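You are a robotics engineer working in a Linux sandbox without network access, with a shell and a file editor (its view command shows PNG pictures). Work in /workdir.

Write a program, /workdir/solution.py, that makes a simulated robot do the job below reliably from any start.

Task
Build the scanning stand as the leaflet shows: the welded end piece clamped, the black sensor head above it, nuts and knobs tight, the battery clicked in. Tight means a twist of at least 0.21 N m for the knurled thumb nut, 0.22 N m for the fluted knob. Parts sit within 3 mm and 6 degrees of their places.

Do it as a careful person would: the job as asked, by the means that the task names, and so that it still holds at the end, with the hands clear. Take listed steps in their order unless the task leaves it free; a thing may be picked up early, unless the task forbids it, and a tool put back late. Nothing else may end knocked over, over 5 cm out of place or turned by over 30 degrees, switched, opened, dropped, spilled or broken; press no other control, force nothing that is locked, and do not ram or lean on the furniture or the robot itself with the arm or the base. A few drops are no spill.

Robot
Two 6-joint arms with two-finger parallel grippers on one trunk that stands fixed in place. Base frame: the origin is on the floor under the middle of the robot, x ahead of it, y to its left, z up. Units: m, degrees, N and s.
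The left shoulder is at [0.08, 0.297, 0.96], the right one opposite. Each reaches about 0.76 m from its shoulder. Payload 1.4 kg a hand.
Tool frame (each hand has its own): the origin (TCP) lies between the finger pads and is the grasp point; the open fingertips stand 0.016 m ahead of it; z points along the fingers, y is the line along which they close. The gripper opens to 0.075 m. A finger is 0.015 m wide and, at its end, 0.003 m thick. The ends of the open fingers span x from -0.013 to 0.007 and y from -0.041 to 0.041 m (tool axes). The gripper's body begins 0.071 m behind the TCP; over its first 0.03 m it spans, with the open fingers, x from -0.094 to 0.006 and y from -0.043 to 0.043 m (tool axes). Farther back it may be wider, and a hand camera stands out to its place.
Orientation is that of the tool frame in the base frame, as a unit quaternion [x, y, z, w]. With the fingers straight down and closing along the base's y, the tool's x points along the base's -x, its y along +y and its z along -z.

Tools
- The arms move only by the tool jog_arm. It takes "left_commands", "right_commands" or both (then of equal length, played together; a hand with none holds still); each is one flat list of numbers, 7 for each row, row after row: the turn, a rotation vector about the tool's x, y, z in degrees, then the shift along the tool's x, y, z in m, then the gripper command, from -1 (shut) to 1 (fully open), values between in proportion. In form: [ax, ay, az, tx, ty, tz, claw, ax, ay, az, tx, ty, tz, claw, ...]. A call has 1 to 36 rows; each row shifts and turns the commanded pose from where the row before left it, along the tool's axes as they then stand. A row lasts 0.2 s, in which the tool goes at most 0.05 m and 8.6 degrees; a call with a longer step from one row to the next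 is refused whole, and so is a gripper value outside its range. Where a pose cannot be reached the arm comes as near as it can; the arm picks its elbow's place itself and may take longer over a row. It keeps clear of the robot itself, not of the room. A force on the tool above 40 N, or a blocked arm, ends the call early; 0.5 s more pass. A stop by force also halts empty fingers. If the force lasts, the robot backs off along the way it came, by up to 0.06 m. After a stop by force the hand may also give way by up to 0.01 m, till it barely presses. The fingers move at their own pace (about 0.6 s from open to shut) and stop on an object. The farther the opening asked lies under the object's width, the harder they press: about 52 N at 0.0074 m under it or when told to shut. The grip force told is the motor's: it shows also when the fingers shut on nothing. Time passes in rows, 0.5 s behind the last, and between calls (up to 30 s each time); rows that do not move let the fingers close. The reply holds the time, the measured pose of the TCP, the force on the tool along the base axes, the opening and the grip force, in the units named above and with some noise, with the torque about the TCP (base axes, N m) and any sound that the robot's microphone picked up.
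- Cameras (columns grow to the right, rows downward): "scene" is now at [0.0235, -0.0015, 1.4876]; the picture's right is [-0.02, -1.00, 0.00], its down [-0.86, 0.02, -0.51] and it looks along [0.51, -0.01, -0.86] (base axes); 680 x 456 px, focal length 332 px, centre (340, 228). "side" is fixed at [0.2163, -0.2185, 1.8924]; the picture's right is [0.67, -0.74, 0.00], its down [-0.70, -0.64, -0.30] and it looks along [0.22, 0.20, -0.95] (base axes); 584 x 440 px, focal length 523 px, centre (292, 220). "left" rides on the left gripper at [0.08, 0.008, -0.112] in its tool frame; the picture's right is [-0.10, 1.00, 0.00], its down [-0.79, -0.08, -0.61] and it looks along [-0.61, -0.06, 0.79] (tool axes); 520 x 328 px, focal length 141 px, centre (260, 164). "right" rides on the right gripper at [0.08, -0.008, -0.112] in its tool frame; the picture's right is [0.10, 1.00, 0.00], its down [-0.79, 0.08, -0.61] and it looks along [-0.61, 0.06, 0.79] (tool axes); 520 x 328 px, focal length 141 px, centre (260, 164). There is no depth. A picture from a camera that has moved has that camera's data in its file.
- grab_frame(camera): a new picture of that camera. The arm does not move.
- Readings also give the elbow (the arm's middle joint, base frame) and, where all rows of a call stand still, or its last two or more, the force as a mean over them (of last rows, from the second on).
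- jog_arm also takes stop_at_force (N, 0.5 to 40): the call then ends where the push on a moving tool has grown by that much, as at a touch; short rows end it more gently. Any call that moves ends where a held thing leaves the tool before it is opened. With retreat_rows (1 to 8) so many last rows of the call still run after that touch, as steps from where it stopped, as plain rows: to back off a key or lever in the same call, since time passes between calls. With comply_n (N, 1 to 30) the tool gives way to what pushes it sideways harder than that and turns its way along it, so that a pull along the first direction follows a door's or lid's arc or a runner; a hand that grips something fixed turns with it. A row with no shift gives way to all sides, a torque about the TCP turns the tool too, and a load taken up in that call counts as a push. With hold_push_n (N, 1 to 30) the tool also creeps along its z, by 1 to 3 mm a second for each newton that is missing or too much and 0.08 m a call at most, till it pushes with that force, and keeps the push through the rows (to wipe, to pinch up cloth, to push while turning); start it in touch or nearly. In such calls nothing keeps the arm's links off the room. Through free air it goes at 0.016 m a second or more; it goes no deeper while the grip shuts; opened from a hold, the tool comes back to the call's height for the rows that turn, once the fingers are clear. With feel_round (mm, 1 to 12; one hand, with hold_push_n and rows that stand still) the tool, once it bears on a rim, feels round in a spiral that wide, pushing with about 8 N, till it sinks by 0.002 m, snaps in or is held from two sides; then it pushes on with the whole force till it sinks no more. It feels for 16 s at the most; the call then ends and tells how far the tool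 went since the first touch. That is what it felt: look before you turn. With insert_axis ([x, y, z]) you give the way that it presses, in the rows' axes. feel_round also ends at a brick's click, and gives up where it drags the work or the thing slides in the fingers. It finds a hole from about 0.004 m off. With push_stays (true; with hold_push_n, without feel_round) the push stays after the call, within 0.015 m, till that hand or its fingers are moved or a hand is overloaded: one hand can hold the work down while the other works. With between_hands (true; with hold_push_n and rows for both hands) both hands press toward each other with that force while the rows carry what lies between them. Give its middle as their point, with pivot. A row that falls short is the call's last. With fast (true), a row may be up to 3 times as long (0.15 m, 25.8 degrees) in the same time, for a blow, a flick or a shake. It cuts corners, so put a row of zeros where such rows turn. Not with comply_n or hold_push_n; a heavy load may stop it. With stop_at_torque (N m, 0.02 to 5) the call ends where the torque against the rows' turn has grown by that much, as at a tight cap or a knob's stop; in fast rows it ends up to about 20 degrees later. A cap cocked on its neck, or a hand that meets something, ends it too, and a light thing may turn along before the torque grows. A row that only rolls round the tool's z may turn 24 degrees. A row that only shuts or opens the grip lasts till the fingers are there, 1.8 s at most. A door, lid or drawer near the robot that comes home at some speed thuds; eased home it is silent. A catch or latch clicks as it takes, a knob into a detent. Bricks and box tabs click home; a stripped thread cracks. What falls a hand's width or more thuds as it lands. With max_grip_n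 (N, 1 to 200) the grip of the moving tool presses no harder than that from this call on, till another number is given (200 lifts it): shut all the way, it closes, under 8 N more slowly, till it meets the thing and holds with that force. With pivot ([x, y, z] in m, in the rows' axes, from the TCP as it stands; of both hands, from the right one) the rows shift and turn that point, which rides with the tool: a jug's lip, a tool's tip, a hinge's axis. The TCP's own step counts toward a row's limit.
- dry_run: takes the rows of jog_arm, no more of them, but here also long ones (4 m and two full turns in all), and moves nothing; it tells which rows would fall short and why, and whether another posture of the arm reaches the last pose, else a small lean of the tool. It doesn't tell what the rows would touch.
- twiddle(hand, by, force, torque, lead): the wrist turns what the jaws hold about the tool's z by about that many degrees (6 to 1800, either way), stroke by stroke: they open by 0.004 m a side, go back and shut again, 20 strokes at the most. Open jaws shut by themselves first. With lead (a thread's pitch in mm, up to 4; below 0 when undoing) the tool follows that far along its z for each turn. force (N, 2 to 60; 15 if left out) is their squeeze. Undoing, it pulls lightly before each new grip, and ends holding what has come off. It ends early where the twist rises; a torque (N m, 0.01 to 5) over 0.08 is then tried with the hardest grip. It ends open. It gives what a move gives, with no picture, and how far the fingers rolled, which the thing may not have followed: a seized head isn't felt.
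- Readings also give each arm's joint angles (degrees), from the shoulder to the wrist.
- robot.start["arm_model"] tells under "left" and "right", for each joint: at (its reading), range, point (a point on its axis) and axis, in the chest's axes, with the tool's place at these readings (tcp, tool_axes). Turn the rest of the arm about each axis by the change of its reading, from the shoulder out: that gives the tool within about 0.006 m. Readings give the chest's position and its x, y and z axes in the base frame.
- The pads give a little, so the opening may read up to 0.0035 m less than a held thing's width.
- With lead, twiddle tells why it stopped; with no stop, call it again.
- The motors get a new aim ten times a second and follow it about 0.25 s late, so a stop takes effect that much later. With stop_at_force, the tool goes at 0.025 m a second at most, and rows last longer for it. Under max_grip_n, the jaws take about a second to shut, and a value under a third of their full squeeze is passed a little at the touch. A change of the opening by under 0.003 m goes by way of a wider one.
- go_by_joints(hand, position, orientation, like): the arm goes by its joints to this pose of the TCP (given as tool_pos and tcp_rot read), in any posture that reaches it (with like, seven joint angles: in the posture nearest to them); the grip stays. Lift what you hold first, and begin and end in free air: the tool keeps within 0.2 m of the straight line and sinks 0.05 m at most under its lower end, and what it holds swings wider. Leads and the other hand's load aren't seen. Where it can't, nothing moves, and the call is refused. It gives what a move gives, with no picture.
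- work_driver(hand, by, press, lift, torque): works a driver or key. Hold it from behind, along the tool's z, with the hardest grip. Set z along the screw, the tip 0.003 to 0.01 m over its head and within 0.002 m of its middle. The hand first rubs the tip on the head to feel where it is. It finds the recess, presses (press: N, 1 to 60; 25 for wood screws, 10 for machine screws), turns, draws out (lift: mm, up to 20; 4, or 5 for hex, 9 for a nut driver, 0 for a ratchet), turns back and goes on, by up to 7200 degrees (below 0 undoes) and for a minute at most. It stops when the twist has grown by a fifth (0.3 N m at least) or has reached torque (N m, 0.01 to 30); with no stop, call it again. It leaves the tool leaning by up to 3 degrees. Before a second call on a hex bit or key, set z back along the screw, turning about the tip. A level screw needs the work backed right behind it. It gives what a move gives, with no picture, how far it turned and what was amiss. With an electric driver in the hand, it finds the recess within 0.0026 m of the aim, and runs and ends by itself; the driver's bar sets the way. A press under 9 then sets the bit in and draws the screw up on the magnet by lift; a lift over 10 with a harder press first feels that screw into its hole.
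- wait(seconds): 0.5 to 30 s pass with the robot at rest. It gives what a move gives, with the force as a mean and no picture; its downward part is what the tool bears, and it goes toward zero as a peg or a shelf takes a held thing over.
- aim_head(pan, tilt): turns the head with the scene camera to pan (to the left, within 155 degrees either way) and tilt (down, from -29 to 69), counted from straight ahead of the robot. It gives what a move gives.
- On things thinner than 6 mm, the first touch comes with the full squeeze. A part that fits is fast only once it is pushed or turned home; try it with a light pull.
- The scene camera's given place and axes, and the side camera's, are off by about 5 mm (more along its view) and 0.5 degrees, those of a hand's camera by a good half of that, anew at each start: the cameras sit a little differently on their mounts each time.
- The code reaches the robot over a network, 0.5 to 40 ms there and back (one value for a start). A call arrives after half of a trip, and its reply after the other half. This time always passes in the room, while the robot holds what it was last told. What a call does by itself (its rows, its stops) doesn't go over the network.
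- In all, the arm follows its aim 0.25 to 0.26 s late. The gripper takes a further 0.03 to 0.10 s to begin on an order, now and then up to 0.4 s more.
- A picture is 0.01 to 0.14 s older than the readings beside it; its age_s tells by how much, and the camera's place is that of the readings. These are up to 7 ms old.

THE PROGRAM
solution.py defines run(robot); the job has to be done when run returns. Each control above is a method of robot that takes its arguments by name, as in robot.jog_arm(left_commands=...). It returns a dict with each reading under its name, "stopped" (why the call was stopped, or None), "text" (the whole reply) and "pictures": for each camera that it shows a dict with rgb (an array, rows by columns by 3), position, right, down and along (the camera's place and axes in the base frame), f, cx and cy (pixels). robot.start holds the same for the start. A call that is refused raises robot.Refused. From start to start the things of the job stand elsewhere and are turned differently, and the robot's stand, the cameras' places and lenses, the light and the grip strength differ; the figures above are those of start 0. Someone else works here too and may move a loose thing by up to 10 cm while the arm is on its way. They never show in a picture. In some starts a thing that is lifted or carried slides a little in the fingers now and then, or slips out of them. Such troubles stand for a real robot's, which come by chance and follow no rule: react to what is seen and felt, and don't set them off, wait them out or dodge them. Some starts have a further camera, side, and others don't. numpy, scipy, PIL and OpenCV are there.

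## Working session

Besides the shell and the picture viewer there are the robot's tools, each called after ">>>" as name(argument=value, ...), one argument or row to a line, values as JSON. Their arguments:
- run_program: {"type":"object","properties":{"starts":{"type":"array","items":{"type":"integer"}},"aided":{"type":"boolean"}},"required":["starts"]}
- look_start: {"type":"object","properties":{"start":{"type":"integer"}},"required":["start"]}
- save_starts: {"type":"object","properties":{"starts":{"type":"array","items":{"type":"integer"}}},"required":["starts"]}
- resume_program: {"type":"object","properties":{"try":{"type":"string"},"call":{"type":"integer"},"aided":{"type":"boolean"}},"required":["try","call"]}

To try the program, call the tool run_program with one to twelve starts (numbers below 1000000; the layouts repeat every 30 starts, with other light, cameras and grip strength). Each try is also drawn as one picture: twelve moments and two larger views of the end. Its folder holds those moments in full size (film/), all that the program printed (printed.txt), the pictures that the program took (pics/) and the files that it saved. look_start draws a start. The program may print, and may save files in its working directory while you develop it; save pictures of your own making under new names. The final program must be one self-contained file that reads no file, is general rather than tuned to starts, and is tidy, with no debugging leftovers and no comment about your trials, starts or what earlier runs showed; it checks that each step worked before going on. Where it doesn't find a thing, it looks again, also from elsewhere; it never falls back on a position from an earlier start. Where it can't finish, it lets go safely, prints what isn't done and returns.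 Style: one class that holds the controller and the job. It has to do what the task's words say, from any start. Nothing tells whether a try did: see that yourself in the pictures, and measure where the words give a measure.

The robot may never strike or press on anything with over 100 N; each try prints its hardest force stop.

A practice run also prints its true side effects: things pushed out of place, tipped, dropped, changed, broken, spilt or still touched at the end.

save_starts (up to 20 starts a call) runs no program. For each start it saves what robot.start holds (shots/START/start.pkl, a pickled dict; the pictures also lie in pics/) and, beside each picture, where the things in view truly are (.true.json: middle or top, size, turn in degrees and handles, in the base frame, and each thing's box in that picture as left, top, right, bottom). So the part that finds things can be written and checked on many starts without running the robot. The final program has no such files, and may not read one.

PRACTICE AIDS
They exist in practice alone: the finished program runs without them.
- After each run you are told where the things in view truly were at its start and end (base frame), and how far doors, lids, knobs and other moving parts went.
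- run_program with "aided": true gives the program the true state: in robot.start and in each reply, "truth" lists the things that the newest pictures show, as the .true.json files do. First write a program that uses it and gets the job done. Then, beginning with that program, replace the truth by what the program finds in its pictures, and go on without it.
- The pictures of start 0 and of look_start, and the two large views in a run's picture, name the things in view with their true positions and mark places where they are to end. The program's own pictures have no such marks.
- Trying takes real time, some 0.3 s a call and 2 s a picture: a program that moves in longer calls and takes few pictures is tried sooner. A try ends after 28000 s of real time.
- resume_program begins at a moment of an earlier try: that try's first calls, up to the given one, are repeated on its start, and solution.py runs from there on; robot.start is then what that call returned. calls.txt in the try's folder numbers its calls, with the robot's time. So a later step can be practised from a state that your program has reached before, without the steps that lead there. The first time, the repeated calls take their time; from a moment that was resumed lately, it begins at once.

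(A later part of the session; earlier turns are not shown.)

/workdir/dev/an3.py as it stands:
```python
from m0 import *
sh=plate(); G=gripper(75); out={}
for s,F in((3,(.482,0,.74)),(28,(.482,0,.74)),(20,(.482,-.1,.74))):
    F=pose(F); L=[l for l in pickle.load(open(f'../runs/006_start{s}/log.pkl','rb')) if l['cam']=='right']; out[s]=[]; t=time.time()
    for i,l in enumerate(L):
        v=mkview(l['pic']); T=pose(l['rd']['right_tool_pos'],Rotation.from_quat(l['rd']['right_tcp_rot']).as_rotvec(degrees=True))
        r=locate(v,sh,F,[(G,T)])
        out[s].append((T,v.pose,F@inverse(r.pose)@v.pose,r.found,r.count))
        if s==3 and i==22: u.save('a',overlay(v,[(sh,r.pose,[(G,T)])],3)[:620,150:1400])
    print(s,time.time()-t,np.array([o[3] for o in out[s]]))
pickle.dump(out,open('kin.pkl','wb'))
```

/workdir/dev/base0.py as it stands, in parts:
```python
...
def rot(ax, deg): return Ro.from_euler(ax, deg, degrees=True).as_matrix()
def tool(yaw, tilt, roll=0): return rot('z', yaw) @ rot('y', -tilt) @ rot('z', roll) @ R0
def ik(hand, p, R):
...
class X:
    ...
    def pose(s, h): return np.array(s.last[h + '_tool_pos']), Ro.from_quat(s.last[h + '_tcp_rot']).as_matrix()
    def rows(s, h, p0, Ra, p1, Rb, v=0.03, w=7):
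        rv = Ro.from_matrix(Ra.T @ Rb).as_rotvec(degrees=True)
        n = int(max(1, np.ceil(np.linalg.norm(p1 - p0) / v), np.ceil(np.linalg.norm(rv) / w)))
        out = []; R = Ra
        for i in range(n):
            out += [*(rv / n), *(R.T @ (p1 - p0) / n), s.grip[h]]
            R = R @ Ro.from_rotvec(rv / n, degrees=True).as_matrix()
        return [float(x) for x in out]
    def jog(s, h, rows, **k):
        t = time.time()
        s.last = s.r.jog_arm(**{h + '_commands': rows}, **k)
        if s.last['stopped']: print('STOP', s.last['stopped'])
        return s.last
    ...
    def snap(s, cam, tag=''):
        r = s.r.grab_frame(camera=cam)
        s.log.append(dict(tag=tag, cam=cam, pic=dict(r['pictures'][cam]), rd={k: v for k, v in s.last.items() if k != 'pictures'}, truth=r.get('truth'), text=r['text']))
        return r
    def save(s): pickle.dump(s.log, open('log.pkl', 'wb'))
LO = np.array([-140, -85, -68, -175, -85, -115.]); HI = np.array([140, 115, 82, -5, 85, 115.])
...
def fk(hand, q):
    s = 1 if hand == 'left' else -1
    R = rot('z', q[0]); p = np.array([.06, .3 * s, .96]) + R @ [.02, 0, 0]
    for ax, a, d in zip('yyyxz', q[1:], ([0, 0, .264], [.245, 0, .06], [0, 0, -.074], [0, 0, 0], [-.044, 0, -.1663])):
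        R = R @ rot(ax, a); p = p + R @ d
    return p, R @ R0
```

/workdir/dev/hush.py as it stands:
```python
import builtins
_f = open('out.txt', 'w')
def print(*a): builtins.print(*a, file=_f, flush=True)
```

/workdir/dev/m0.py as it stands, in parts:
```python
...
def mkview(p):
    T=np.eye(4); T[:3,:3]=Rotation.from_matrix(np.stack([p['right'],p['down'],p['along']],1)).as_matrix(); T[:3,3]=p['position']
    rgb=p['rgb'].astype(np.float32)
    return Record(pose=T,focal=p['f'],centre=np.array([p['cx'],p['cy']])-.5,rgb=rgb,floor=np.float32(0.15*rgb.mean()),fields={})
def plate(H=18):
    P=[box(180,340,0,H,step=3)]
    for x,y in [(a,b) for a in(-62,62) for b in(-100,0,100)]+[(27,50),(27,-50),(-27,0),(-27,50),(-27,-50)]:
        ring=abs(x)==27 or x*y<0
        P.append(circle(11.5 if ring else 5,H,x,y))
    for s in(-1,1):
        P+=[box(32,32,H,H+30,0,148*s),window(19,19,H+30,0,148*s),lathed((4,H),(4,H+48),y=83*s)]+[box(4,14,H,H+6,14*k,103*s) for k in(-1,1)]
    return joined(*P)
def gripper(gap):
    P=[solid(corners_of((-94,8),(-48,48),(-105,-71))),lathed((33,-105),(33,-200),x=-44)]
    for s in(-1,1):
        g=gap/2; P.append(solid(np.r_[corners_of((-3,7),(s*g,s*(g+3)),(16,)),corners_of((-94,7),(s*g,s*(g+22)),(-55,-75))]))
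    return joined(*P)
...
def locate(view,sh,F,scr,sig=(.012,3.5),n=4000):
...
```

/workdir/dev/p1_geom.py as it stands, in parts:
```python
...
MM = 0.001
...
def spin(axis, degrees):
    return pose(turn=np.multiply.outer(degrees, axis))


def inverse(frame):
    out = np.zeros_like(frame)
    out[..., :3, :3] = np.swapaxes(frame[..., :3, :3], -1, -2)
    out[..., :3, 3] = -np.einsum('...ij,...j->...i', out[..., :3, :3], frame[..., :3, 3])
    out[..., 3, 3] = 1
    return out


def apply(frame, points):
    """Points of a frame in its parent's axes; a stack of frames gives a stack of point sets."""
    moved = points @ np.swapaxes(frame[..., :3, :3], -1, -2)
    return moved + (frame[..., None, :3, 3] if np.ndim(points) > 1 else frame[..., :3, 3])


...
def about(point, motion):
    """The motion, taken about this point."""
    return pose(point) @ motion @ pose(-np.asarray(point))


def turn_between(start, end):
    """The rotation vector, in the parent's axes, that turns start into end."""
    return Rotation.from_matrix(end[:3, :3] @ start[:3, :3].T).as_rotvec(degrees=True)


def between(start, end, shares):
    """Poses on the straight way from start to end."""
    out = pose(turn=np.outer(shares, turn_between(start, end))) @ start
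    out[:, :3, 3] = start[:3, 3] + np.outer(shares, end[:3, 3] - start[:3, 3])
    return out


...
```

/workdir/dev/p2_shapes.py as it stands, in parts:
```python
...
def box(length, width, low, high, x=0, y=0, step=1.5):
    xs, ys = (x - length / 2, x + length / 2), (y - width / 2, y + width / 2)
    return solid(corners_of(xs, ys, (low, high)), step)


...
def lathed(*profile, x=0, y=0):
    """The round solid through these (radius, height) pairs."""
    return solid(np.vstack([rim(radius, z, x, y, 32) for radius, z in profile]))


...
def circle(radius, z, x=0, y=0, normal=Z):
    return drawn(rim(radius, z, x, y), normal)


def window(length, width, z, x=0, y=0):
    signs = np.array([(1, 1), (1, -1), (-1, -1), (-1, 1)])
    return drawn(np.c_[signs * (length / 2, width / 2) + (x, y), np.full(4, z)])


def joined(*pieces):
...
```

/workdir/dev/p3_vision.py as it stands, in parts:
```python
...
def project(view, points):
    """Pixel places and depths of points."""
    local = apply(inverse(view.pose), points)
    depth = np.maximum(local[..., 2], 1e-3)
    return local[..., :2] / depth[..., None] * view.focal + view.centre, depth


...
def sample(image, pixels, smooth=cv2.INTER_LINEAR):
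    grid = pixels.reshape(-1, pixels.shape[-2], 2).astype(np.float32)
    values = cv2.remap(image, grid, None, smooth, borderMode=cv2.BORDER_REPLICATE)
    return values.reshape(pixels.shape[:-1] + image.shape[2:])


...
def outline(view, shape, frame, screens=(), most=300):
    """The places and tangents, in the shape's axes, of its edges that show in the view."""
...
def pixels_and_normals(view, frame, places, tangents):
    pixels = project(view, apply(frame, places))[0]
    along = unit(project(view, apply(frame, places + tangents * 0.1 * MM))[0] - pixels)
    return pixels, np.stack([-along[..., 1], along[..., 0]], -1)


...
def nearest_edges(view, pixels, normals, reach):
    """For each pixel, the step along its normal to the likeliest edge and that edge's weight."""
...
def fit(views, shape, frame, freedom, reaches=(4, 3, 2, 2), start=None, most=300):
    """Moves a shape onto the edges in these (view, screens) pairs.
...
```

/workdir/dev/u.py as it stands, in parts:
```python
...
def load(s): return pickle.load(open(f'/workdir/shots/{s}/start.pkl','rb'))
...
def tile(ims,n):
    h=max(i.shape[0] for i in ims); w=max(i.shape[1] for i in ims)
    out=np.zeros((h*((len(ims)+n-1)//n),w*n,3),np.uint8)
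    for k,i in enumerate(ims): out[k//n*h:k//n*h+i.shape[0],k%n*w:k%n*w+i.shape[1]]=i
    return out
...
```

View /workdir/v/a.png

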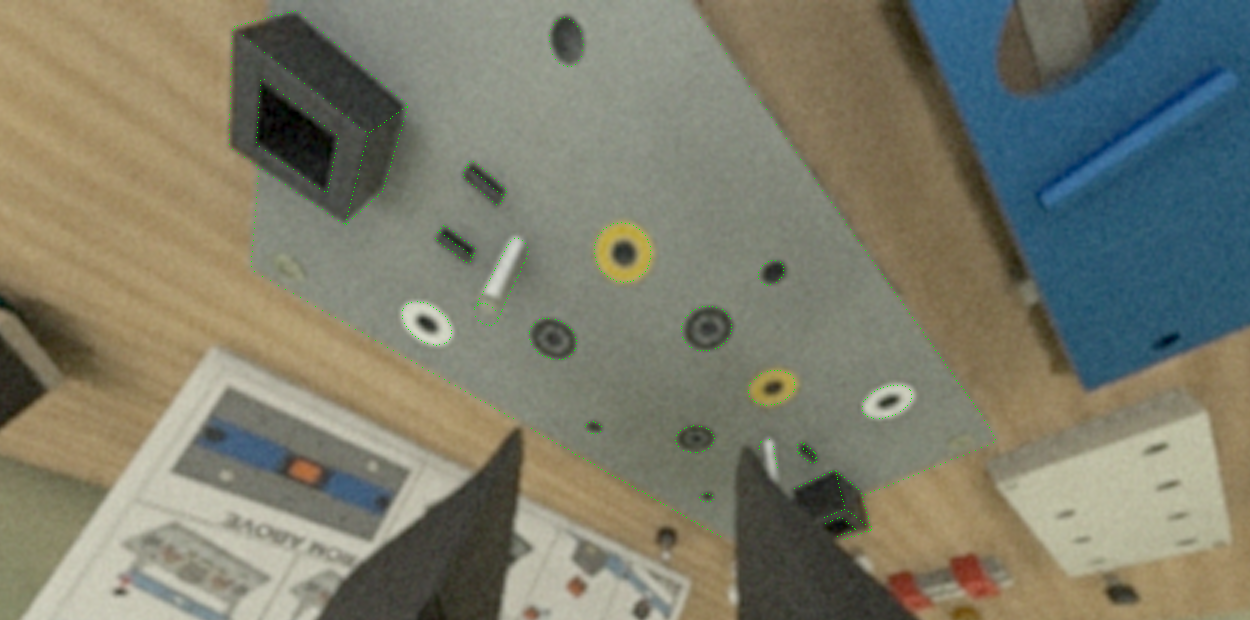

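```bash
cd /workdir/dev && cat >> m0.py <<'EOF'
def sharp(items,sh):
    tot=[]
    for v,fr,scr in items:
        pl,tg=outline(v,sh,fr,scr,1000)
        if len(pl)<3: continue
        px,n=pixels_and_normals(v,fr,pl,tg); a=sample(v.rgb,(px+.5*n)[None],cv2.INTER_CUBIC)[0]; b=sample(v.rgb,(px-.5*n)[None],cv2.INTER_CUBIC)[0]
        tot.append(np.sqrt(np.linalg.norm(a-b,axis=1)))
    return np.concatenate(tot).mean()
def tune(items,fn,P,rounds=2,span=2,refit=None):
    P=dict(P)
    for r in range(rounds):
        if refit is not None: items[:]=[(v,fit([(v,scr)],fn(**P),fr,refit,(3,2,2,2)).pose,scr) for v,fr,scr in items]
        for k in P:
            c=P[k]+np.linspace(-1,1,9)*span*(1 if r<rounds-1 else .25)
            c=c[c>0.2]; P[k]=round(float(c[np.argmax([sharp(items,fn(**{**P,k:x})) for x in c])]),2)
    print(P); return P
EOF
cat > an4.py <<'EOF'
from m0 import *
K=pickle.load(open('kin.pkl','rb')); G=gripper(75); it=[]
for s in(3,28):
    L=[l for l in pickle.load(open(f'../runs/006_start{s}/log.pkl','rb')) if l['cam']=='right']
    for l,k in list(zip(L,K[s]))[:23]:
        if k[2][2,3]<1.0: v=mkview(l['pic']); v.pose=k[2]; it.append((v,pose((.482,0,.74)),[(G,k[0])]))
L=pickle.load(open(f'../runs/005_start0/log.pkl','rb'))
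for i in(18,19,20,31,32):
    l=L[i];v=mkview(l['pic']); T=pose(l['rd'][l['cam']+'_tool_pos'],Rotation.from_quat(l['rd'][l['cam']+'_tcp_rot']).as_rotvec(degrees=True));F=pose((.482,0,.74))
    r=locate(v,plate(),F,[(G,T)]); print(i,r.found); D=F@inverse(r.pose); v.pose=D@v.pose
    if r.found>.6: it.append((v,F,[(G,D@T)]))
print(len(it)); H=18; dummy=box(1,1,-900,-899)
tune(it,lambda r,h,y:joined(*[lathed((r,H),(r,H+h),y=y*s) for s in(-1,1)]),dict(r=3,h=44,y=83),3)
tune(it,lambda w,i,h,y:joined(*[p for s in(-1,1) for p in(box(w,w,H,H+h,0,y*s),window(i,i,H+h,0,y*s))]),dict(w=32,i=19,h=30,y=148))
tune(it,lambda a,b,h,x,y:joined(*[box(a,b,H,H+h,x*k,y*s) for s in(-1,1) for k in(-1,1)]),dict(a=4,b=14,h=6,x=14,y=103),3)
tune(it,lambda r,x,y:joined(dummy,*[circle(r,H,a*x,b*y) for a,b in((1,1),(1,0),(-1,0),(-1,-1))]),dict(r=5,x=62,y=100),2,1)
tune(it,lambda r,x,y:joined(dummy,*[circle(r,H,a*x,b*y) for a,b in((1,1),(1,-1),(-1,0),(-1,-1),(-1,1))]),dict(r=11.5,x=27,y=50),2,1)
tune(it,lambda a,b,h:joined(box(a,b,H-h,H,step=3)),dict(a=180,b=340,h=18),2)
EOF
python3 an4.py & cat > an5.py <<'EOF'
from m0 import *
from base0 import ik,fk
from scipy.optimize import least_squares
K=pickle.load(open('kin.pkl','rb'))
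def FK(q):
    p,R=fk('right',q); T=np.eye(4);T[:3,:3]=R;T[:3,3]=p; return T
for s in K:
    M=inverse(K[s][0][0])@K[s][0][1]
    def errs(x):
        Mt=M@pose(x[:3]*MM,x[3:6]); 
        Q=np.array([ik('right',(k[1]@inverse(M))[:3,3],(k[1]@inverse(M))[:3,:3])[0] for k in K[s]])
        Tt=[pose(x[6:9]*MM)@k[2]@inverse(Mt) for k in K[s]]
        return Q,np.array([ik('right',T[:3,3],T[:3,:3])[0] for T in Tt])-Q
    def arms(q):
        a=np.radians(q);c=np.cumsum(a[1:4]); x1=.264*np.sin(c[0]);x2=.245*np.cos(c[1])+.06*np.sin(c[1]);x3=-np.sin(c[2])*(.074+.05*np.cos(a[4]))
        return np.array([0,(x1*3.3+x2*2+x3*1.3),x2*2+x3*1.3,x3*1.3,-np.sin(a[4])*np.cos(c[2])*.06,0])*9.81
    def res(x):
        Q,E=errs(x); tq=np.array([arms(q) for q in Q]); return (E-x[9:15]-tq*x[15:21])
    r=least_squares(lambda x:np.r_[(res(x)[:23]/[.1,.1,.2,.2,.2,.2]).ravel(),x[:3]/3,x[3:6]/.3,x[6:9]/1,x[15:21]*.1],np.zeros(21),loss='soft_l1')
    print(s,'mount',r.x[:6],'base',r.x[6:9],'\n off',r.x[9:15],'comp',r.x[15:21],'\n res',res(r.x)[:23].std(0))
    if s==28:
        Q,E=errs(r.x); R=res(r.x)
        for i in range(1,len(Q)): print(np.clip(Q[i]-Q[i-1],-9.9,9.9).round(1).tolist(),R[i],arms(Q[i])[3:5])
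EOF
python3 an5.py > o5.txt; wait; cat o5.txt
```

```text
18 0.9183673469387755
19 0.7723735408560312
20 0.8473581213307241
31 0.8682634730538922
32 0.9006622516556292
27
{'r': 1.88, 'h': 39.5, 'y': 84.5}
{'w': 31.25, 'i': 18.0, 'h': 29.62, 'y': 148.12}
{'a': 3.75, 'b': 13.0, 'h': 7.0, 'x': 13.88, 'y': 102.88}
{'r': 4.75, 'x': 62.12, 'y': 99.75}
{'r': 11.25, 'x': 27.0, 'y': 49.88}
{'a': 180.0, 'b': 340.12, 'h': 20.5}
3 mount [-0.7379  0.8157  2.2855  0.0339 -0.2161 -0.1280] base [ 7.9266 -4.6997  1.5582] 
 off [ 0.2214 -0.1302 -3.2651 -2.1191 -0.8540  5.0952] comp [ 0.0000 -0.0123  0.7504 -0.4097  1.7614  0.0000] 
 res [ 0.2660  0.5521  1.0493  0.9086  0.5028  0.2482]
28 mount [-1.3860  1.4533 -3.8180  0.0330  0.2145  0.2081] base [ 9.1007  0.3301 -4.0774] 
 off [-0.3725  0.5040 -7.6761 -4.0034  0.9517 -1.9534] comp [-0.0000 -0.0459  1.8397 -1.0124 -0.1107  0.0000] 
 res [ 0.1982  1.0521  2.2642  1.7579  0.3373  0.2164]
[6.2, -9.9, 9.9, 4.1, 9.9, 9.9] [-0.1598  0.2652 -2.4056  2.7589  0.2527  0.0642] [ 0.3254  0.1430]
[-9.9, 6.8, -6.9, -7.2, 9.9, -3.8] [ 0.1594 -0.5503 -0.3815  0.2426 -0.0300 -0.0388] [ 0.5175 -0.1164]
[9.9, 0.3, 9.9, -6.9, -9.9, -9.9] [-0.1459  0.8127  0.0193 -0.1075 -0.0435  0.0712] [ 0.3939  0.2458]
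[-9.9, 9.9, -9.9, 9.9, 9.9, -9.9] [ 0.0613 -0.1533 -0.4678  0.2644  0.0803  0.0756] [ 0.4368  0.0093]
[9.9, 9.9, -9.9, 9.9, 9.9, 9.9] [ 0.0857  0.3905 -0.0307  0.6062 -0.5253 -0.4222] [ 0.0924 -0.1418]
[-9.9, -9.9, 9.9, -9.9, 7.5, -9.9] [ 0.0007 -0.6005 -0.3949 -0.1672  0.5188  0.1653] [ 0.6928 -0.1926]
[-6.3, 4.2, 1.9, -5.3, -5.5, -9.9] [ 0.2064 -0.9915 -0.2574 -0.0170  0.4507  0.0917] [ 0.6797 -0.1460]
[9.9, 9.9, -9.9, 9.9, -9.9, 9.9] [-0.0855 -0.0340  0.0877 -0.1891 -0.1291  0.1126] [ 0.4631  0.2453]
[-9.9, 6.9, -9.9, 9.9, 8.7, -9.9] [  0.2182   4.4053 -10.1366   7.6967  -0.2898  -0.3323] [ 0.2430  0.1727]
[9.9, -2.2, 9.9, -7.6, -7.1, 9.9] [-0.1382 -0.8949  1.1691 -0.1370 -0.0098 -0.4125] [ 0.0410  0.2424]
[9.9, -9.9, 9.9, -9.9, 9.9, 9.9] [ 0.0094  0.5511 -0.8813  0.8541 -0.4865 -0.1792] [ 0.5147 -0.1195]
[-9.9, 7.5, -9.9, 2.0, -9.9, 2.9] [-0.0147 -0.5605  0.2259 -0.3745  0.4812  0.0437] [ 0.5919  0.0312]
[9.9, -9.9, 9.9, 6.9, -6.0, 9.9] [-0.3813  0.0742  0.9000 -1.3095  0.3586  0.0476] [ 0.1885  0.0946]
[-2.5, 9.9, -9.9, 9.9, 8.8, -9.9] [-0.0550 -0.3276  1.0310 -0.5970  0.1558  0.0492] [ 0.1137  0.0055]
[9.9, -2.6, 4.9, -9.9, 9.9, 3.1] [-0.3587  0.0653  0.2217  0.0874  0.0657  0.0954] [ 0.3394 -0.1496]
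[-2.6, -9.9, 9.9, -9.9, 1.5, 9.9] [ 0.3677  0.0897 -0.3059  0.6200 -0.4221 -0.4457] [ 0.2735 -0.1652]
[9.9, 9.9, -9.9, 9.9, -9.9, -9.9] [-0.0931 -0.7371  2.1389 -1.5446 -0.0259  0.0305] [ 0.2822  0.1031]
[9.9, 2.5, -9.9, -0.3, 4.1, -9.9] [ 0.2350  0.0710  1.4378 -0.4967 -0.5875 -0.1660] [ 0.5247  0.0599]
[-9.9, -9.9, 9.9, -9.9, 8.0, -9.9] [ 0.0185  0.5486 -0.2798  0.6254  0.0419  0.4715] [ 0.8489 -0.0160]
[-9.9, 9.9, -9.9, 9.9, 2.9, 9.9] [ 0.0934 -0.8946  0.4538 -0.0632  0.1704  0.1308] [ 0.7438 -0.0427]
[9.9, 7.9, 6.2, 3.2, -6.6, -9.9] [-0.0392  0.4168  0.0979 -0.0785 -0.3376 -0.1017] [ 0.2967  0.0193]
[-9.9, 2.9, -2.1, -4.8, 0.6, 0.4] [ 0.4083  0.1322 -0.3725  0.7934 -0.5669 -0.0943] [ 0.4041  0.0131]
[0.1, 0.0, -0.2, 0.0, 0.0, -0.0] [ 0.3614  0.3271 -0.6203  0.9743 -0.6025 -0.1094] [ 0.4085  0.0130]
[0.1, 0.0, 0.1, -0.1, 0.0, 0.0] [ 0.2792  0.3693 -0.7703  1.0789 -0.6599 -0.1581] [ 0.4081  0.0128]
[0.4, 0.0, -0.1, 0.0, -0.0, -0.6] [ 0.1263  0.1139 -0.3008  0.7229 -0.5679 -0.0661] [ 0.4078  0.0133]
[-0.0, 0.1, -0.1, 0.0, 0.0, 0.0] [ 0.1807 -0.0064 -0.0903  0.5834 -0.6519 -0.1182] [ 0.4080  0.0129]
[-0.3, 0.0, -0.1, 0.0, 0.0, 0.1] [ 0.4283  0.1540 -0.3618  0.7779 -0.6816 -0.1608] [ 0.4095  0.0124]
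[-0.2, 0.0, 0.0, -0.0, -0.0, 0.3] [ 0.4302  0.1761 -0.4443  0.8429 -0.6167 -0.1306] [ 0.4093  0.0128]
[-0.0, 0.0, -1.0, 1.0, 0.0, 0.0] [ 0.4272  0.1643 -0.3759  0.7669 -0.6078 -0.1626] [ 0.4084  0.0127]
[-0.0, -0.1, 0.3, -0.9, 0.0, 0.0] [ 0.4123  0.3966 -0.9032  1.0872 -0.6015 -0.1690] [ 0.4264  0.0127]
[-0.0, 2.9, -4.1, 1.4, 0.0, 0.0] [ 0.3495  0.0463 -0.0737  0.4331 -0.5552 -0.1399] [ 0.4195  0.0127]
[-0.0, -0.7, 4.1, -1.4, 0.0, 0.0] [ 0.4591  0.2203 -0.1702  0.6651 -0.6628 -0.1820] [ 0.3688  0.0127]
[0.3, -0.5, 0.5, -0.4, 0.1, 7.1] [-0.0383  0.4583 -0.4573  0.6558 -0.4907 -0.2024] [ 0.3799  0.0116]
[-0.3, 0.0, 0.1, 0.1, 0.0, -1.0] [ 0.2837  0.3780 -0.5377  0.7809 -0.5742  0.0425] [ 0.3747  0.0115]
[-0.1, -0.0, -0.0, -0.2, 0.1, -5.3] [ 0.4433  0.0752 -0.0245  0.5163 -0.6016 -0.0871] [ 0.3817  0.0103]
[-0.7, -0.2, 0.3, -0.2, 0.1, -7.5] [ 0.1087  0.0641  0.3333 -0.1832 -0.2325  0.1667] [ 0.3832  0.0092]
[0.3, -0.0, -0.0, 0.0, 0.1, 6.6] [ 0.1046  0.4042 -0.5963  0.9276 -0.5781 -0.2082] [ 0.3843  0.0086]
20 mount [ 0.5161  2.7077 -3.7230  0.1333  0.0983  0.0590] base [ 4.0237  0.1921 -1.0337] 
 off [ 0.2854 -0.0658  1.1683 -2.0818 -0.9576  0.5254] comp [ 0.0000  0.0142  0.0585 -0.2139  1.1212  0.0000] 
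 res [ 0.1950  0.5922  1.2728  1.1673  0.4241  0.3667]
```

```bash
cd /workdir/dev && sed -i 's/def plate(H=18)/def plate(H=20)/; s/box(32,32,H,H+30,0,148\*s),window(19,19,H+30,0,148\*s),lathed((4,H),(4,H+48),y=83\*s)\]+\[box(4,14,H,H+6,14\*k,103\*s)/box(31.5,31.5,H,H+30,0,148*s),window(18.5,18.5,H+30,0,148*s),lathed((2.6,H),(2.6,H+42),y=84*s)]+[box(4,13.5,H,H+7,14*k,103*s)/; s/11.5 if ring else 5,/11.3 if ring else 4.8,/' m0.py && python3 an3.py >/dev/null; cat > an5.py <<'EOF'
from m0 import *
from base0 import ik
from scipy.optimize import least_squares
np.set_printoptions(precision=2,suppress=True,linewidth=200,floatmode='fixed',sign=' ')
K=pickle.load(open('kin.pkl','rb'))
AX=[Z,Y,Y,Y,X,Z]; LK=np.array([[.02,0,0],[0, 0, .264], [.245, 0, .06], [0, 0, -.074], [0, 0, 0], [-.044, 0, -.1663]])
def FK(Q,dl=np.zeros((6,3))):
    T=pose((.06,-.3,.96)); out=[]
    for j in range(6): T=T@spin(AX[j],Q[:,j]); out.append(T); T=T@pose(LK[j]+dl[j])
    return T@spin(Y,180),out
MS=[(1,1.47,(0,0,.13)),(2,.98,(.12,0,.055)),(3,.47,(.055,0,-.055)),(4,.4,(0,0,0)),(5,.6,(0,0,-.055))]
def grav(Q):
    _,F=FK(Q); t=np.zeros_like(Q)
    for k,m,c in MS:
        p=apply(F[k],np.array(c,float))
        for j in range(k+1): t[:,j]+=np.sum(np.cross(p-F[j][:,:3,3],-9.81*m*Z)*(F[j][:,:3,:3]@AX[j]),1)
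    return t
for s in K:
    M=np.mean([inverse(k[0])@k[1] for k in K[s]],0); M[:3,:3]=Rotation.from_matrix(M[:3,:3]).as_matrix()
    Q=np.array([ik('right',(k[1]@inverse(M))[:3,3],(k[1]@inverse(M))[:3,:3])[0] for k in K[s]])[:23]; C=np.array([k[2] for k in K[s]])[:23]
    T=FK(Q)[0]; Tp=np.array([between(T[max(i-1,0)],T[i],[.85])[0] for i in range(23)]); S=np.clip((Q-ik('right',Tp[:,:3,3],Tp[:,:3,:3])[0])*2,-1,1); tq=grav(Q)
    def res(x):
        Tm=pose(x[6:9]*MM)@FK(Q+x[9:15]+tq*x[15:21]-S*x[21:27]+np.tanh(tq/.03)*x[27:33])[0]
        Tt=C@inverse(M@pose(x[:3]*MM,x[3:6])); Rz=spin(Z,-Q[:,0])[:,:3,:3]
        return np.array([np.r_[r@(b[:3,3]-a[:3,3])*1000,r@turn_between(a,b)] for a,b,r in zip(Tm,Tt,Rz)])
    r=least_squares(lambda x:np.r_[(res(x)/[.7,.7,.7,.2,.2,.2]).ravel(),x[:3]/3,x[3:6]/.3,x[6:9]/3,x[15:33]],np.zeros(33),loss='soft_l1')
    print(s,'mount',r.x[:6],'base',r.x[6:9],'\n off',r.x[9:15],'comp',r.x[15:21],'\n back',r.x[21:27],'gsign',r.x[27:],'\n res',res(r.x).std(0))
    if s==28:
        R=res(r.x)
        for i in range(1,len(Q)): print(S[i].round().astype(int),R[i],tq[i,1:5])
print(M.round(5).tolist())
EOF
python3 an5.py
```

```text
3 mount [-1.11  0.32  1.72 -0.02 -0.04 -0.00] base [-7.06  4.66  0.08] 
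 off [ 0.33 -0.92  2.25 -2.22 -0.96  4.96] comp [ 0.00  0.08 -0.33  0.16  1.01  0.00] 
 back [ 0.17  0.17  0.16  0.13  0.16  0.21] gsign [-0.00  0.00 -0.00 -0.00  0.00  0.00] 
 res [ 0.96  0.71  2.27  0.38  0.39  0.13]
28 mount [-2.05  1.91 -4.67  0.05  0.19  0.21] base [-8.51 -0.79 -2.65] 
 off [-0.24 -1.34  1.58 -2.34  0.98 -2.10] comp [ 0.00  0.13 -0.21 -0.28 -0.60  0.00] 
 back [ 0.15  0.30  0.17  0.11  0.13  0.13] gsign [-0.00 -0.00 -0.00  0.00 -0.06  0.00] 
 res [ 0.65  0.79  3.58  0.27  0.43  0.20]
[ 1 -1  1  1  1  1] [-0.17  0.63  5.76  0.39  1.22  0.37] [ 5.47  5.35  0.52  0.08]
[-1  1 -1 -1  1 -1] [ 1.16  0.16  0.37  0.06 -0.00 -0.05] [ 6.60  5.50  0.67 -0.06]
[ 1  1 -1  1 -1 -1] [ 0.22 -0.04 -4.08  0.00  0.87 -0.04] [ 6.30  5.17  0.58  0.13]
[-1  1 -1  1  1 -1] [ 0.87  0.17 -0.14  0.07  0.20 -0.04] [ 8.61  5.49  0.60  0.00]
[ 1  1 -1  1  1  1] [ 0.75  0.56 -0.04 -0.35  0.59 -0.12] [10.87  5.10  0.33 -0.08]
[-1 -1  1 -1  1 -1] [ 0.20  0.77 -0.54  0.42 -0.17  0.16] [ 4.14  5.68  0.80 -0.11]
[-1  1  0 -1 -1 -1] [-0.20  0.87  0.39  0.08  0.01  0.10] [ 4.65  5.59  0.79 -0.08]
[ 1  1 -1 -1 -1  1] [-0.48  0.15 -0.50 -0.49 -0.24  0.20] [ 10.74   5.51   0.63   0.13]
[-1 -1  1  1  1 -1] [ 0.73  1.62 13.98 -0.39  0.91 -0.57] [ 11.12   5.18   0.45   0.09]
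[ 1  0  1 -1 -1  1] [-1.58 -0.21  4.19 -0.05 -0.30 -0.27] [ 10.91   5.18   0.29   0.13]
[ 1 -1  1 -1  1  1] [-0.14 -0.02 -0.65 -0.43  0.18  0.08] [ 7.75  5.40  0.67 -0.07]
[-1  1 -1  0 -1  0] [ 0.02 -0.29 -0.10  0.27 -0.27  0.05] [ 8.89  5.55  0.72  0.02]
[ 1 -1  1  1 -1  1] [ 0.24  0.41  0.00  0.11 -0.30 -0.06] [ 6.41  5.07  0.41  0.05]
[ 0  1 -1  1  1 -1] [ 0.30  0.27  0.53  0.15 -0.44 -0.02] [ 11.41   5.23   0.35   0.00]
[ 1  0  0 -1  1  1] [ 0.42 -1.68  0.47  0.11  0.05 -0.02] [11.33  5.41  0.53 -0.08]
[-1 -1  1 -1  0  1] [-0.00  0.00  2.75 -0.37  0.16 -0.26] [ 6.28  5.12  0.48 -0.09]
[ 1  1 -1  1 -1 -1] [-0.82 -0.20 -3.14 -0.07 -0.29 -0.06] [ 11.29   5.35   0.48   0.06]
[ 1 -1  1 -1 -1 -1] [-0.43  1.34 -3.20 -0.45  0.31 -0.00] [ 11.56   5.41   0.67   0.03]
[-1 -1  1 -1  1 -1] [-0.07 -1.39 -0.61 -0.07 -0.23  0.40] [ 7.20  5.15  0.91 -0.01]
[-1  1 -1  1  0  1] [-1.28 -0.35  1.12 -0.15 -0.20  0.21] [10.74  5.66  0.84 -0.02]
[ 1  1 -1  1  0 -1] [-0.64 -0.05 -2.76 -0.18  0.08 -0.07] [ 11.29   5.37   0.49   0.01]
[-1  1 -1 -1  0  0] [-0.01 -0.84 -0.53 -0.30 -0.23 -0.01] [ 11.64   5.45   0.58   0.01]
20 mount [ 0.77  2.24 -4.12  0.15  0.12  0.08] base [-2.84  1.11 -0.76] 
 off [ 0.14 -0.94  1.90 -1.11 -0.81  0.58] comp [ 0.00  0.08 -0.22  0.00  0.08  0.00] 
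 back [ 0.13  0.24  0.19  0.10  0.12  0.14] gsign [-0.00  0.00 -0.00  0.00  0.06  0.00] 
 res [ 0.70  0.78  2.02  0.34  0.40  0.15]
[[0.09725, -0.78612, -0.61037, 0.07936], [0.99526, 0.07695, 0.05946, -0.00728], [0.00022, -0.61326, 0.78988, -0.11149], [0.0, 0.0, 0.0, 1.0]]
```

```bash
cd /workdir/dev && sed -i 's#x\[:3\]/3,x\[3:6\]/.3,x\[6:9\]/3#x[:3]/10,x[3:6]/5,x[6:9]/3#; s/if s==28:/if s==-1:/' an5.py && python3 an5.py; cat > e3.py <<'EOF'
def run(robot):
    x = X(robot); g = np.random.default_rng(2)
    po = [t['centre'] for t in robot.start['truth'] if t['name'] == 'square post']; dx, dy = po[0][0] - .595, min(p[1] for p in po) - .286
    def go(h, p, R):
        p = np.array(p, float); rows = x.rows(h, *x.cmd[h], p, R, 0.04) + [0, 0, 0, 0, 0, 0, 1.] * 3
        for i in range(0, len(rows), 252): x.jog(h, rows[i:i + 252])
        x.cmd[h] = (p, R)
    go('right', [0.25, -0.55, 1.03], tool(-45, 10)); go('left', [0.25, 0.55, 1.03], tool(45, 10))
    robot.aim_head(pan=0, tilt=57); x.snap('scene', 'scene')
    h = 'right'; go(h, [0.36, -0.15, 0.97], tool(20, 0))
    n = 0
    while n < 45:
        p = np.array([g.uniform(.38, .6) + dx, g.uniform(-.22, .12) + dy, g.uniform(.87, .97)]); az = np.degrees(np.arctan2(p[1] + .3, p[0] - .06))
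        R = rot('z', az) @ rot('x', g.uniform(-35, 35)) @ tool(0, g.uniform(-5, 50), g.uniform(-100, 100))
        q, sl = ik(h, p, R)
        if sl < .005 or (q < LO).any() or (q > HI).any(): continue
        n += 1; go(h, p, R); x.snap(h, 'k')
    x.save()
EOF
cat hush.py base0.py e3.py > ../solution.py
```

```text
3 mount [-1.08  0.27  1.81 -0.02 -0.05  0.01] base [-7.06  4.65  0.14] 
 off [ 0.34 -0.93  2.25 -2.23 -0.96  4.98] comp [-0.00  0.09 -0.33  0.18  1.02  0.00] 
 back [ 0.17  0.17  0.16  0.13  0.16  0.21] gsign [-0.00 -0.00  0.00 -0.00  0.01  0.00] 
 res [ 0.96  0.70  2.27  0.38  0.39  0.13]
28 mount [-0.57  2.09 -4.85  0.05 -0.21  0.78] base [-8.49 -0.76 -2.87] 
 off [-0.24 -1.33  1.58 -2.33  0.97 -1.40] comp [ 0.00  0.13 -0.21 -0.32 -0.64  0.00] 
 back [ 0.15  0.29  0.16  0.11  0.13  0.13] gsign [ 0.00  0.00  0.00  0.00 -0.06  0.00] 
 res [ 0.64  0.79  3.58  0.26  0.43  0.20]
20 mount [ 2.29  2.50 -4.29  0.16 -0.30  0.65] base [-2.82  1.12 -1.01] 
 off [ 0.14 -0.93  1.90 -1.09 -0.81  1.29] comp [ 0.00  0.08 -0.22 -0.03  0.06  0.00] 
 back [ 0.14  0.24  0.19  0.10  0.12  0.14] gsign [ 0.00  0.00  0.00  0.00  0.05  0.00] 
 res [ 0.70  0.79  2.02  0.34  0.40  0.15]
[[0.09725, -0.78612, -0.61037, 0.07936], [0.99526, 0.07695, 0.05946, -0.00728], [0.00022, -0.61326, 0.78988, -0.11149], [0.0, 0.0, 0.0, 1.0]]
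```

>>> run_program(
  starts=[3,28],
  aided=true,
)

```text
start 3: the program ran to its end; ended at 166 s after 95 calls; force stops 0; side effects: none; picture: runs/008_start3/film.png
truly, at the start (base frame, m): rest button middle [0.628, 0.139, 0.754], turned 79.0 degrees; rest button middle [0.281, 0.209, 0.754], turned -120.0 degrees; rest button middle [0.384, 0.468, 0.754], turned 6.0 degrees; locating pin middle [0.283, 0.357, 0.761], turned 149.0 degrees; locating pin middle [0.496, 0.183, 0.761], turned 146.0 degrees; reference target middle [0.522, 0.276, 0.768], turned 139.0 degrees; reference target middle [0.602, 0.21, 0.768], turned 78.0 degrees; welded end piece middle [0.36, -0.252, 0.761], turned 16.0 degrees; strap clamp middle [0.463, 0.375, 0.754], turned -90.0 degrees; strap clamp middle [0.517, 0.375, 0.754], turned -90.0 degrees; square post middle [0.595, 0.35, 0.83], turned -90.0 degrees; square post middle [0.595, 0.286, 0.83], turned -90.0 degrees; sensor bridge middle [0.326, 0.0, 0.762], turned -90.0 degrees; black sensor head middle [0.724, -0.298, 0.78], turned 104.0 degrees; knurled thumb nut middle [0.505, 0.481, 0.748], turned -153.0 degrees; knurled thumb nut middle [0.568, 0.461, 0.748], turned -45.0 degrees
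truly, at the end (base frame, m): rest button middle [0.628, 0.139, 0.754], turned 79.0 degrees; rest button middle [0.281, 0.209, 0.754], turned -120.0 degrees; rest button middle [0.384, 0.468, 0.754], turned 6.0 degrees; locating pin middle [0.283, 0.357, 0.761], turned 149.0 degrees; locating pin middle [0.496, 0.183, 0.761], turned 146.0 degrees; reference target middle [0.522, 0.276, 0.768], turned 139.0 degrees; reference target middle [0.602, 0.21, 0.768], turned 78.0 degrees; welded end piece middle [0.36, -0.252, 0.761], turned 16.0 degrees; strap clamp middle [0.463, 0.375, 0.754], turned -90.0 degrees; strap clamp middle [0.517, 0.375, 0.754], turned -90.0 degrees; square post middle [0.595, 0.35, 0.83], turned -90.0 degrees; square post middle [0.595, 0.286, 0.83], turned -90.0 degrees; sensor bridge middle [0.326, 0.0, 0.762], turned -90.0 degrees; black sensor head middle [0.724, -0.298, 0.78], turned 104.0 degrees; knurled thumb nut middle [0.505, 0.481, 0.748], turned -153.0 degrees; knurled thumb nut middle [0.568, 0.461, 0.748], turned -45.0 degrees

start 28: the program ran to its end; ended at 166 s after 95 calls; force stops 0; side effects: none; picture: runs/008_start28/film.png
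truly, at the start (base frame, m): rest button middle [0.475, 0.233, 0.754], turned -54.0 degrees; rest button middle [0.587, 0.419, 0.754], turned 77.0 degrees; rest button middle [0.57, 0.212, 0.754], turned -57.0 degrees; locating pin middle [0.28, 0.293, 0.761], turned -24.0 degrees; locating pin middle [0.3, 0.513, 0.761], turned -46.0 degrees; reference target middle [0.641, 0.206, 0.768], turned 71.0 degrees; reference target middle [0.349, 0.485, 0.768], turned 86.0 degrees; welded end piece middle [0.702, -0.312, 0.761], turned 72.0 degrees; strap clamp middle [0.42, 0.339, 0.755], turned -55.0 degrees; strap clamp middle [0.529, 0.329, 0.746], turned 72.0 degrees; square post middle [0.595, 0.35, 0.83], turned -90.0 degrees; square post middle [0.595, 0.286, 0.83], turned -90.0 degrees; sensor bridge middle [0.326, 0.0, 0.762], turned -90.0 degrees; black sensor head middle [0.45, -0.369, 0.78], turned 151.0 degrees; knurled thumb nut middle [0.426, 0.215, 0.748], turned -8.0 degrees; knurled thumb nut middle [0.639, 0.132, 0.748], turned -25.0 degrees
truly, at the end (base frame, m): rest button middle [0.475, 0.233, 0.754], turned -54.0 degrees; rest button middle [0.587, 0.419, 0.754], turned 77.0 degrees; rest button middle [0.57, 0.212, 0.754], turned -57.0 degrees; locating pin middle [0.28, 0.293, 0.761], turned -24.0 degrees; locating pin middle [0.3, 0.513, 0.761], turned -46.0 degrees; reference target middle [0.641, 0.206, 0.768], turned 71.0 degrees; reference target middle [0.349, 0.485, 0.768], turned 86.0 degrees; welded end piece middle [0.702, -0.312, 0.761], turned 72.0 degrees; strap clamp middle [0.42, 0.339, 0.755], turned -55.0 degrees; strap clamp middle [0.529, 0.329, 0.746], turned 72.0 degrees; square post middle [0.595, 0.35, 0.83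], turned -90.0 degrees; square post middle [0.595, 0.286, 0.83], turned -90.0 degrees; sensor bridge middle [0.326, 0.0, 0.762], turned -90.0 degrees; black sensor head middle [0.45, -0.369, 0.78], turned 151.0 degrees; knurled thumb nut middle [0.426, 0.215, 0.748], turned -8.0 degrees; knurled thumb nut middle [0.639, 0.132, 0.748], turned -25.0 degrees
```

```bash
cd /workdir/dev && sed -i 's/006_start/008_start/; s/,(20,(.482,-.1,.74)))/)/' an3.py && python3 an3.py | cut -c1-20 | head -1; python3 - <<'EOF'
s=open('/workdir/dev/an5.py').read()
s=s.replace('[:23]','').replace('range(23)','range(len(Q))').replace('x[:3]/10,x[3:6]/5','x[:3]/3,x[3:6]/.3').replace('if s==-1','if s==28').replace("(res(x)/[.7,.7,.7,.2,.2,.2]).ravel()","(res(x)/[.7,.7,.7,.2,.2,.2])[ok].ravel()").replace("res(r.x).std(0)","res(r.x)[ok].std(0)").replace("    def res(x):","    ok=np.array([k[3]>.7 and k[4]>300 for k in K[s]])\n    def res(x):").replace("for i in range(1,len(Q)): print(S[i].round().astype(int),R[i],tq[i,1:5])","for i in np.argsort(Q[:,2]):\n            if ok[i]: print(S[i].round().astype(int),R[i],Q[i].round().astype(int))").replace("print(M.round(5).tolist())","")
open('/workdir/dev/an5.py','w').write(s)
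EOF
python3 an5.py
```

```text
3 22.974345207214355
3 mount [-0.44 -0.11  1.92 -0.18 -0.13 -0.09] base [-7.08  4.31  0.38] 
 off [ 0.31 -0.33 -1.46 -1.98 -0.91  5.07] comp [-0.00  0.03  0.33  0.09  0.15  0.00] 
 back [ 0.17 -0.06 -0.07 -0.01  0.06 -0.00] gsign [-0.00  0.00 -0.00  0.01  0.05  0.00] 
 res [ 0.96  0.98  1.89  0.21  0.39  0.32]
28 mount [-1.30  0.45 -3.25  0.10  0.10  0.12] base [-10.74  -1.51   0.10] 
 off [-0.34 -0.04 -1.69 -2.74  1.13 -1.75] comp [-0.00  0.02  0.35  0.11  0.48 -0.00] 
 back [ 0.20 -0.01 -0.02 -0.00  0.09 -0.01] gsign [ 0.00  0.00  0.00  0.01  0.00  0.00] 
 res [ 2.98  0.98  5.64  0.18  1.17  0.38]
[-1  1 -1  1  1 -1] [15.43 -0.43 25.69 -0.21 -5.19 -0.28] [ 40  64 -69 -10  -8  25]
[ 0  1 -1  1  1 -1] [10.05  1.10 21.65  0.03 -4.80  0.27] [ 45  70 -68 -27 -58  74]
[-1  1 -1  1 -1 -1] [-1.32 -0.19  0.45 -0.05 -0.09 -0.50] [ 21  58 -53  -8 -24 -42]
[ 1  1 -1  1 -1 -1] [-0.66 -0.09 -2.41 -0.04 -0.03 -0.12] [ 43  51 -44 -27 -15  42]
[ 1  1 -1 -1  1  1] [ 0.81  0.02 -1.57 -0.04  0.22  0.69] [ 45  56 -42 -64 -28  41]
[ 1  1  1  1 -1  1] [-1.26 -0.90 -2.23 -0.14 -0.16 -0.40] [ 41  56 -38 -22 -20 100]
[-1  1 -1  1 -1  1] [-0.16  0.07  1.77  0.08 -0.26 -0.19] [ 15  44 -31 -36  11  76]
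[ 1  1 -1  1  1 -1] [-1.01 -0.73 -1.85 -0.23  0.03  0.03] [ 36  41 -26 -45  25 -22]
[ 1  1 -1  1 -1  1] [-0.47  1.46 -0.74 -0.09 -0.30 -0.07] [ 37  30 -18 -33 -18 -27]
[ 1  1 -1  1 -1 -1] [ 1.58  0.09  2.35  0.30  0.09 -0.07] [ 14  35 -14 -56  -7 -75]
[-1 -1  1 -1  0  1] [-0.40  0.36 -1.83  0.19 -0.10 -0.11] [ 39  28 -11 -38 -14 117]
[ 0  1 -1 -1 -1 -1] [-1.44  1.46  1.17 -0.31 -0.41  0.33] [ 32  33 -10 -71  -7  24]
[-1  1 -1  1  1  1] [ 0.12 -0.13 -0.16 -0.08 -0.02 -0.51] [ 22  27  -6 -23  22  96]
[ 1  1 -1  1 -1  1] [-0.85 -0.54 -2.75 -0.09  0.09 -0.40] [ 45  30  -4 -34  -5  71]
[-1  1 -1  1 -1 -1] [-0.31  2.08  4.96 -0.35  0.35 -1.03] [ 14  30  -3 -28 -10 -68]
[ 0 -1  1 -1 -1  1] [ 0.14 -0.51  2.21  0.15 -0.10 -0.49] [ 15  31  -2 -47 -20 -37]
[ 1  1 -1 -1  0  1] [-0.27 -0.04 -2.47 -0.17  0.19 -0.06] [ 47  27  -2 -47 -19 -14]
[ 0 -1  1 -1 -1  1] [ 0.32 -0.33 -0.24 -0.19 -0.02  0.11] [ 37  26  -2 -67  -5  23]
[ 0  1 -1 -1 -1 -1] [-0.45  1.26  0.63 -0.16 -0.12  0.39] [ 25  30   1 -78   4 -51]
[-1 -1  1 -1  1 -1] [ 0.54 -2.30 -0.46  0.23 -0.05 -0.38] [ 13  33   6 -32  22 -71]
[ 1  1 -1  1  1  1] [ 0.26  1.26 -0.17 -0.12  0.01 -0.26] [ 26  13   7 -35  23  67]
[ 1  0  1 -1 -1  1] [ 0.04 -0.74 -0.82 -0.14 -0.06  0.32] [ 38  35   8 -89 -16  61]
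[ 0  0  0  0  0  0] [ 1.24 -0.39  5.80  0.35  1.22 -0.47] [ 41  20   8 -51 -32  44]
[ 1 -1  1 -1  1  1] [-0.59 -0.31  0.11 -0.01 -0.10  0.27] [ 24  26   9 -76  15 -55]
[ 1  1 -1 -1  1  1] [-0.60  0.37 -1.29 -0.21 -0.01  0.28] [ 37  24  13 -85   5  29]
[-1  1  1 -1  1 -1] [-0.33 -2.09 -0.53  0.07 -0.20  0.00] [ 21  26  14 -64  23 -41]
[-1 -1  1  1  1  1] [ 1.04  2.13  6.32 -0.34  1.27 -0.74] [ 37  14  14 -46 -12  53]
[-1 -1  1 -1  1  1] [-0.07 -0.67 -1.40 -0.02  0.10 -0.22] [ 38  14  17 -53   6  80]
[ 1 -1  1 -1 -1 -1] [ 0.58  0.30 -0.80 -0.39 -0.04  0.70] [ 41  22  18 -96 -33  16]
[ 0 -1  1 -1 -1 -1] [-0.11 -0.03 -1.37 -0.20 -0.14  0.24] [ 30  22  21 -78 -10 -69]
[-1  1 -1  1  1  1] [ 0.07  1.89  5.30 -0.06 -0.00 -0.42] [ 13   5  22 -60  -8 -51]
[ 0 -1  1  1  1  1] [-1.26  1.36  4.32 -0.42  0.65 -0.05] [ 22  12  22 -69  31  36]
[ 0 -1  1 -1 -1  1] [-0.51 -0.73  1.65 -0.17  0.52  0.11] [ 34  24  23 -84 -29  43]
[ 1  1  1 -1 -1  1] [ 0.47 -0.57 -0.77 -0.17  0.15  0.41] [ 36  29  23 -96 -34  49]
[-1 -1  1 -1  1 -1] [ 0.30  0.22  1.74  0.19 -0.24 -0.17] [  3  11  29 -63  15 -63]
[-1 -1 -1  1  1  1] [ 0.72  0.09 -0.45 -0.08  0.19  0.17] [ 33   9  29 -85   1  75]
[-1 -1  1 -1 -1  1] [-0.05 -0.09  1.24 -0.04  0.16  0.29] [ 26  11  33 -87  -3  50]
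[ 1 -1  1 -1 -1 -1] [-0.19 -0.59 -1.18 -0.07 -0.21  0.34] [ 31   3  40 -77 -20 -53]
[-1 -1  1 -1  0  1] [ 1.37  0.63  1.50  0.22 -0.11  0.27] [ 27 -10  47 -79 -10  61]
```

```bash
cd /workdir/dev && cat > an6.py <<'EOF'
import sys
exec(open('an5.py').read().split('for s in K:')[0])
sh=plate(); G=gripper(75); F=pose((.482,0,.74))
def twist(A,B,c): D=B@inverse(A); return np.r_[apply(D,c)-c,turn_between(A,B)]
for s in [int(sys.argv[1])]:
    L=[l for l in pickle.load(open(f'../runs/008_start{s}/log.pkl','rb')) if l['cam']=='right']
    M=np.mean([inverse(k[0])@k[1] for k in K[s]],0); M[:3,:3]=Rotation.from_matrix(M[:3,:3]).as_matrix()
    Q=np.array([ik('right',(k[1]@inverse(M))[:3,3],(k[1]@inverse(M))[:3,:3])[0] for k in K[s]]); C=np.array([k[2] for k in K[s]])
    T=FK(Q)[0]; Tp=np.array([between(T[max(i-1,0)],T[i],[.85])[0] for i in range(len(Q))]); S=np.clip((Q-ik('right',Tp[:,:3,3],Tp[:,:3,:3])[0])*2,-1,1); tq=grav(Q)
    V=[mkview(l['pic']) for l in L]
    def cams(x): return about((.482,0,.74),pose(x[6:9]*MM,x[33:36]))@FK(Q+x[9:15]+tq*x[15:21]-S*x[21:27]+np.tanh(tq/.03)*x[27:33])[0]@M@pose(x[:3]*MM,x[3:6])
    x=np.zeros(36)
    for rnd in range(3):
        E=[]
        for v,c in zip(V,C):
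            v.pose=c; pl,tg=outline(v,sh,F,[(G,c@inverse(M))],200)
            if len(pl)<30: E.append(None); continue
            px,n=pixels_and_normals(v,F,pl,tg); g,w=nearest_edges(v,px,n,3); k=w>.4; E.append((apply(F,pl)[k],(px+n*g[:,None])[k],n[k]))
        def one(v,c,e):
            v.pose=c; return np.sum((project(v,e[0])[0]-e[1])*e[2],1)
        def res(x): return [one(v,c,e) for v,c,e in zip(V,cams(x),E) if e]
        x=least_squares(lambda x:np.r_[np.concatenate(res(x))/.5,x[:3]/3,x[3:6]/.3,x[6:9]/3,x[15:]],x,loss='soft_l1',max_nfev=25).x; C=cams(x)
    print(s,'mount',x[:6],'base',x[6:9],x[33:],'\n off',x[9:15],'comp',x[15:21],'\n back',x[21:27],'gsign',x[27:33])
    print(np.array([np.median(np.abs(r)) for r in res(x)])); R=[];m=[]
    for v,c,e,q in zip(V,C,E,Q):
        if e:
            tcp=(c@inverse(M))[:3,3]; r=least_squares(lambda d:np.r_[one(v,about(tcp,pose(d[:3]*MM,d[3:]))@c,e)/.3,d/[1,1,1,.3,.3,.3]],np.zeros(6),loss='soft_l1'); R.append((r.x.reshape(2,3)@spin(Z,q[0])[:3,:3]).ravel()); m.append(np.median(np.abs(r.fun[:-6]))*.3)
    print(np.median(m),np.std(R,0),np.abs(R).max(0))
EOF
python3 an6.py 3 > o3.txt & python3 an6.py 28; wait; cat o3.txt
```

```text
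28 mount [-2.04  0.14 -3.36  0.00  0.17  0.19] base [-7.36 -3.09  8.91] [-0.18 -1.48  0.19] 
 off [-0.56  1.69 -0.36 -3.18  1.90 -2.14] comp [-0.00  0.01 -0.04  0.46  0.32 -0.00] 
 back [ 0.18  0.01  0.01  0.02  0.09  0.04] gsign [-0.00 -0.00 -0.00  0.50  0.08 -0.00]
[ 0.31  0.20  0.23  0.29  0.53  0.55  0.29  0.25  0.18  0.59  0.26  0.28  0.27  0.21  0.28  0.36  0.09  0.45  0.15  0.16  0.31  0.41  0.22  0.42  0.27  0.26  0.28  0.22  0.27  0.30  0.20  0.18  0.18
  0.38  0.28  0.21  0.26  0.96  0.18  0.86  0.19  0.23  0.82  1.05  0.19]
0.19216156477972116 [ 0.35  0.63  0.99  0.16  0.19  0.14] [ 0.98  1.50  5.38  0.54  0.90  0.44]
3 mount [-1.69 -0.52  2.42 -0.24  0.07  0.10] base [-0.39  0.09  5.95] [-0.09 -1.01 -0.29] 
 off [ 0.72 -0.25  0.43 -2.89 -0.44  4.78] comp [-0.00  0.06  0.08  0.41  0.77  0.00] 
 back [ 0.16  0.03  0.01 -0.00  0.07  0.02] gsign [-0.00  0.00 -0.00  0.37  0.08 -0.00]
[ 0.38  0.36  0.38  0.30  0.54  0.48  0.36  0.24  0.30  0.49  0.35  0.43  0.47  0.42  0.43  0.43  0.46  0.32  0.26  0.45  0.41  0.32  0.45  0.34  0.39  0.37  0.53  0.39  0.37  0.36  0.26  0.48  0.38
  0.39  0.31  1.14  0.25  1.46  0.37  0.35  0.39  0.94  0.39]
0.31176084107698177 [ 0.55  0.52  1.08  0.15  0.26  0.14] [ 1.30  1.74  4.76  0.55  0.86  0.58]
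```

```bash
cd /workdir/dev
rm -f ../v/*; python3 -c "
from m0 import *
L=pickle.load(open('../runs/005_start0/log.pkl','rb'))
ims=[L[i]['pic']['rgb'][130:250,140:380] for i in(5,7,8)]
ims.append(np.median([u.load(s)['pictures']['left']['rgb'] for s in (3,)],0)[130:250,140:380])
u.save('a',u.tile([(255*(np.clip(i/160,0,1))**.6).astype(np.uint8) for i in ims],2),3)
"
```

```text
(no output)
```

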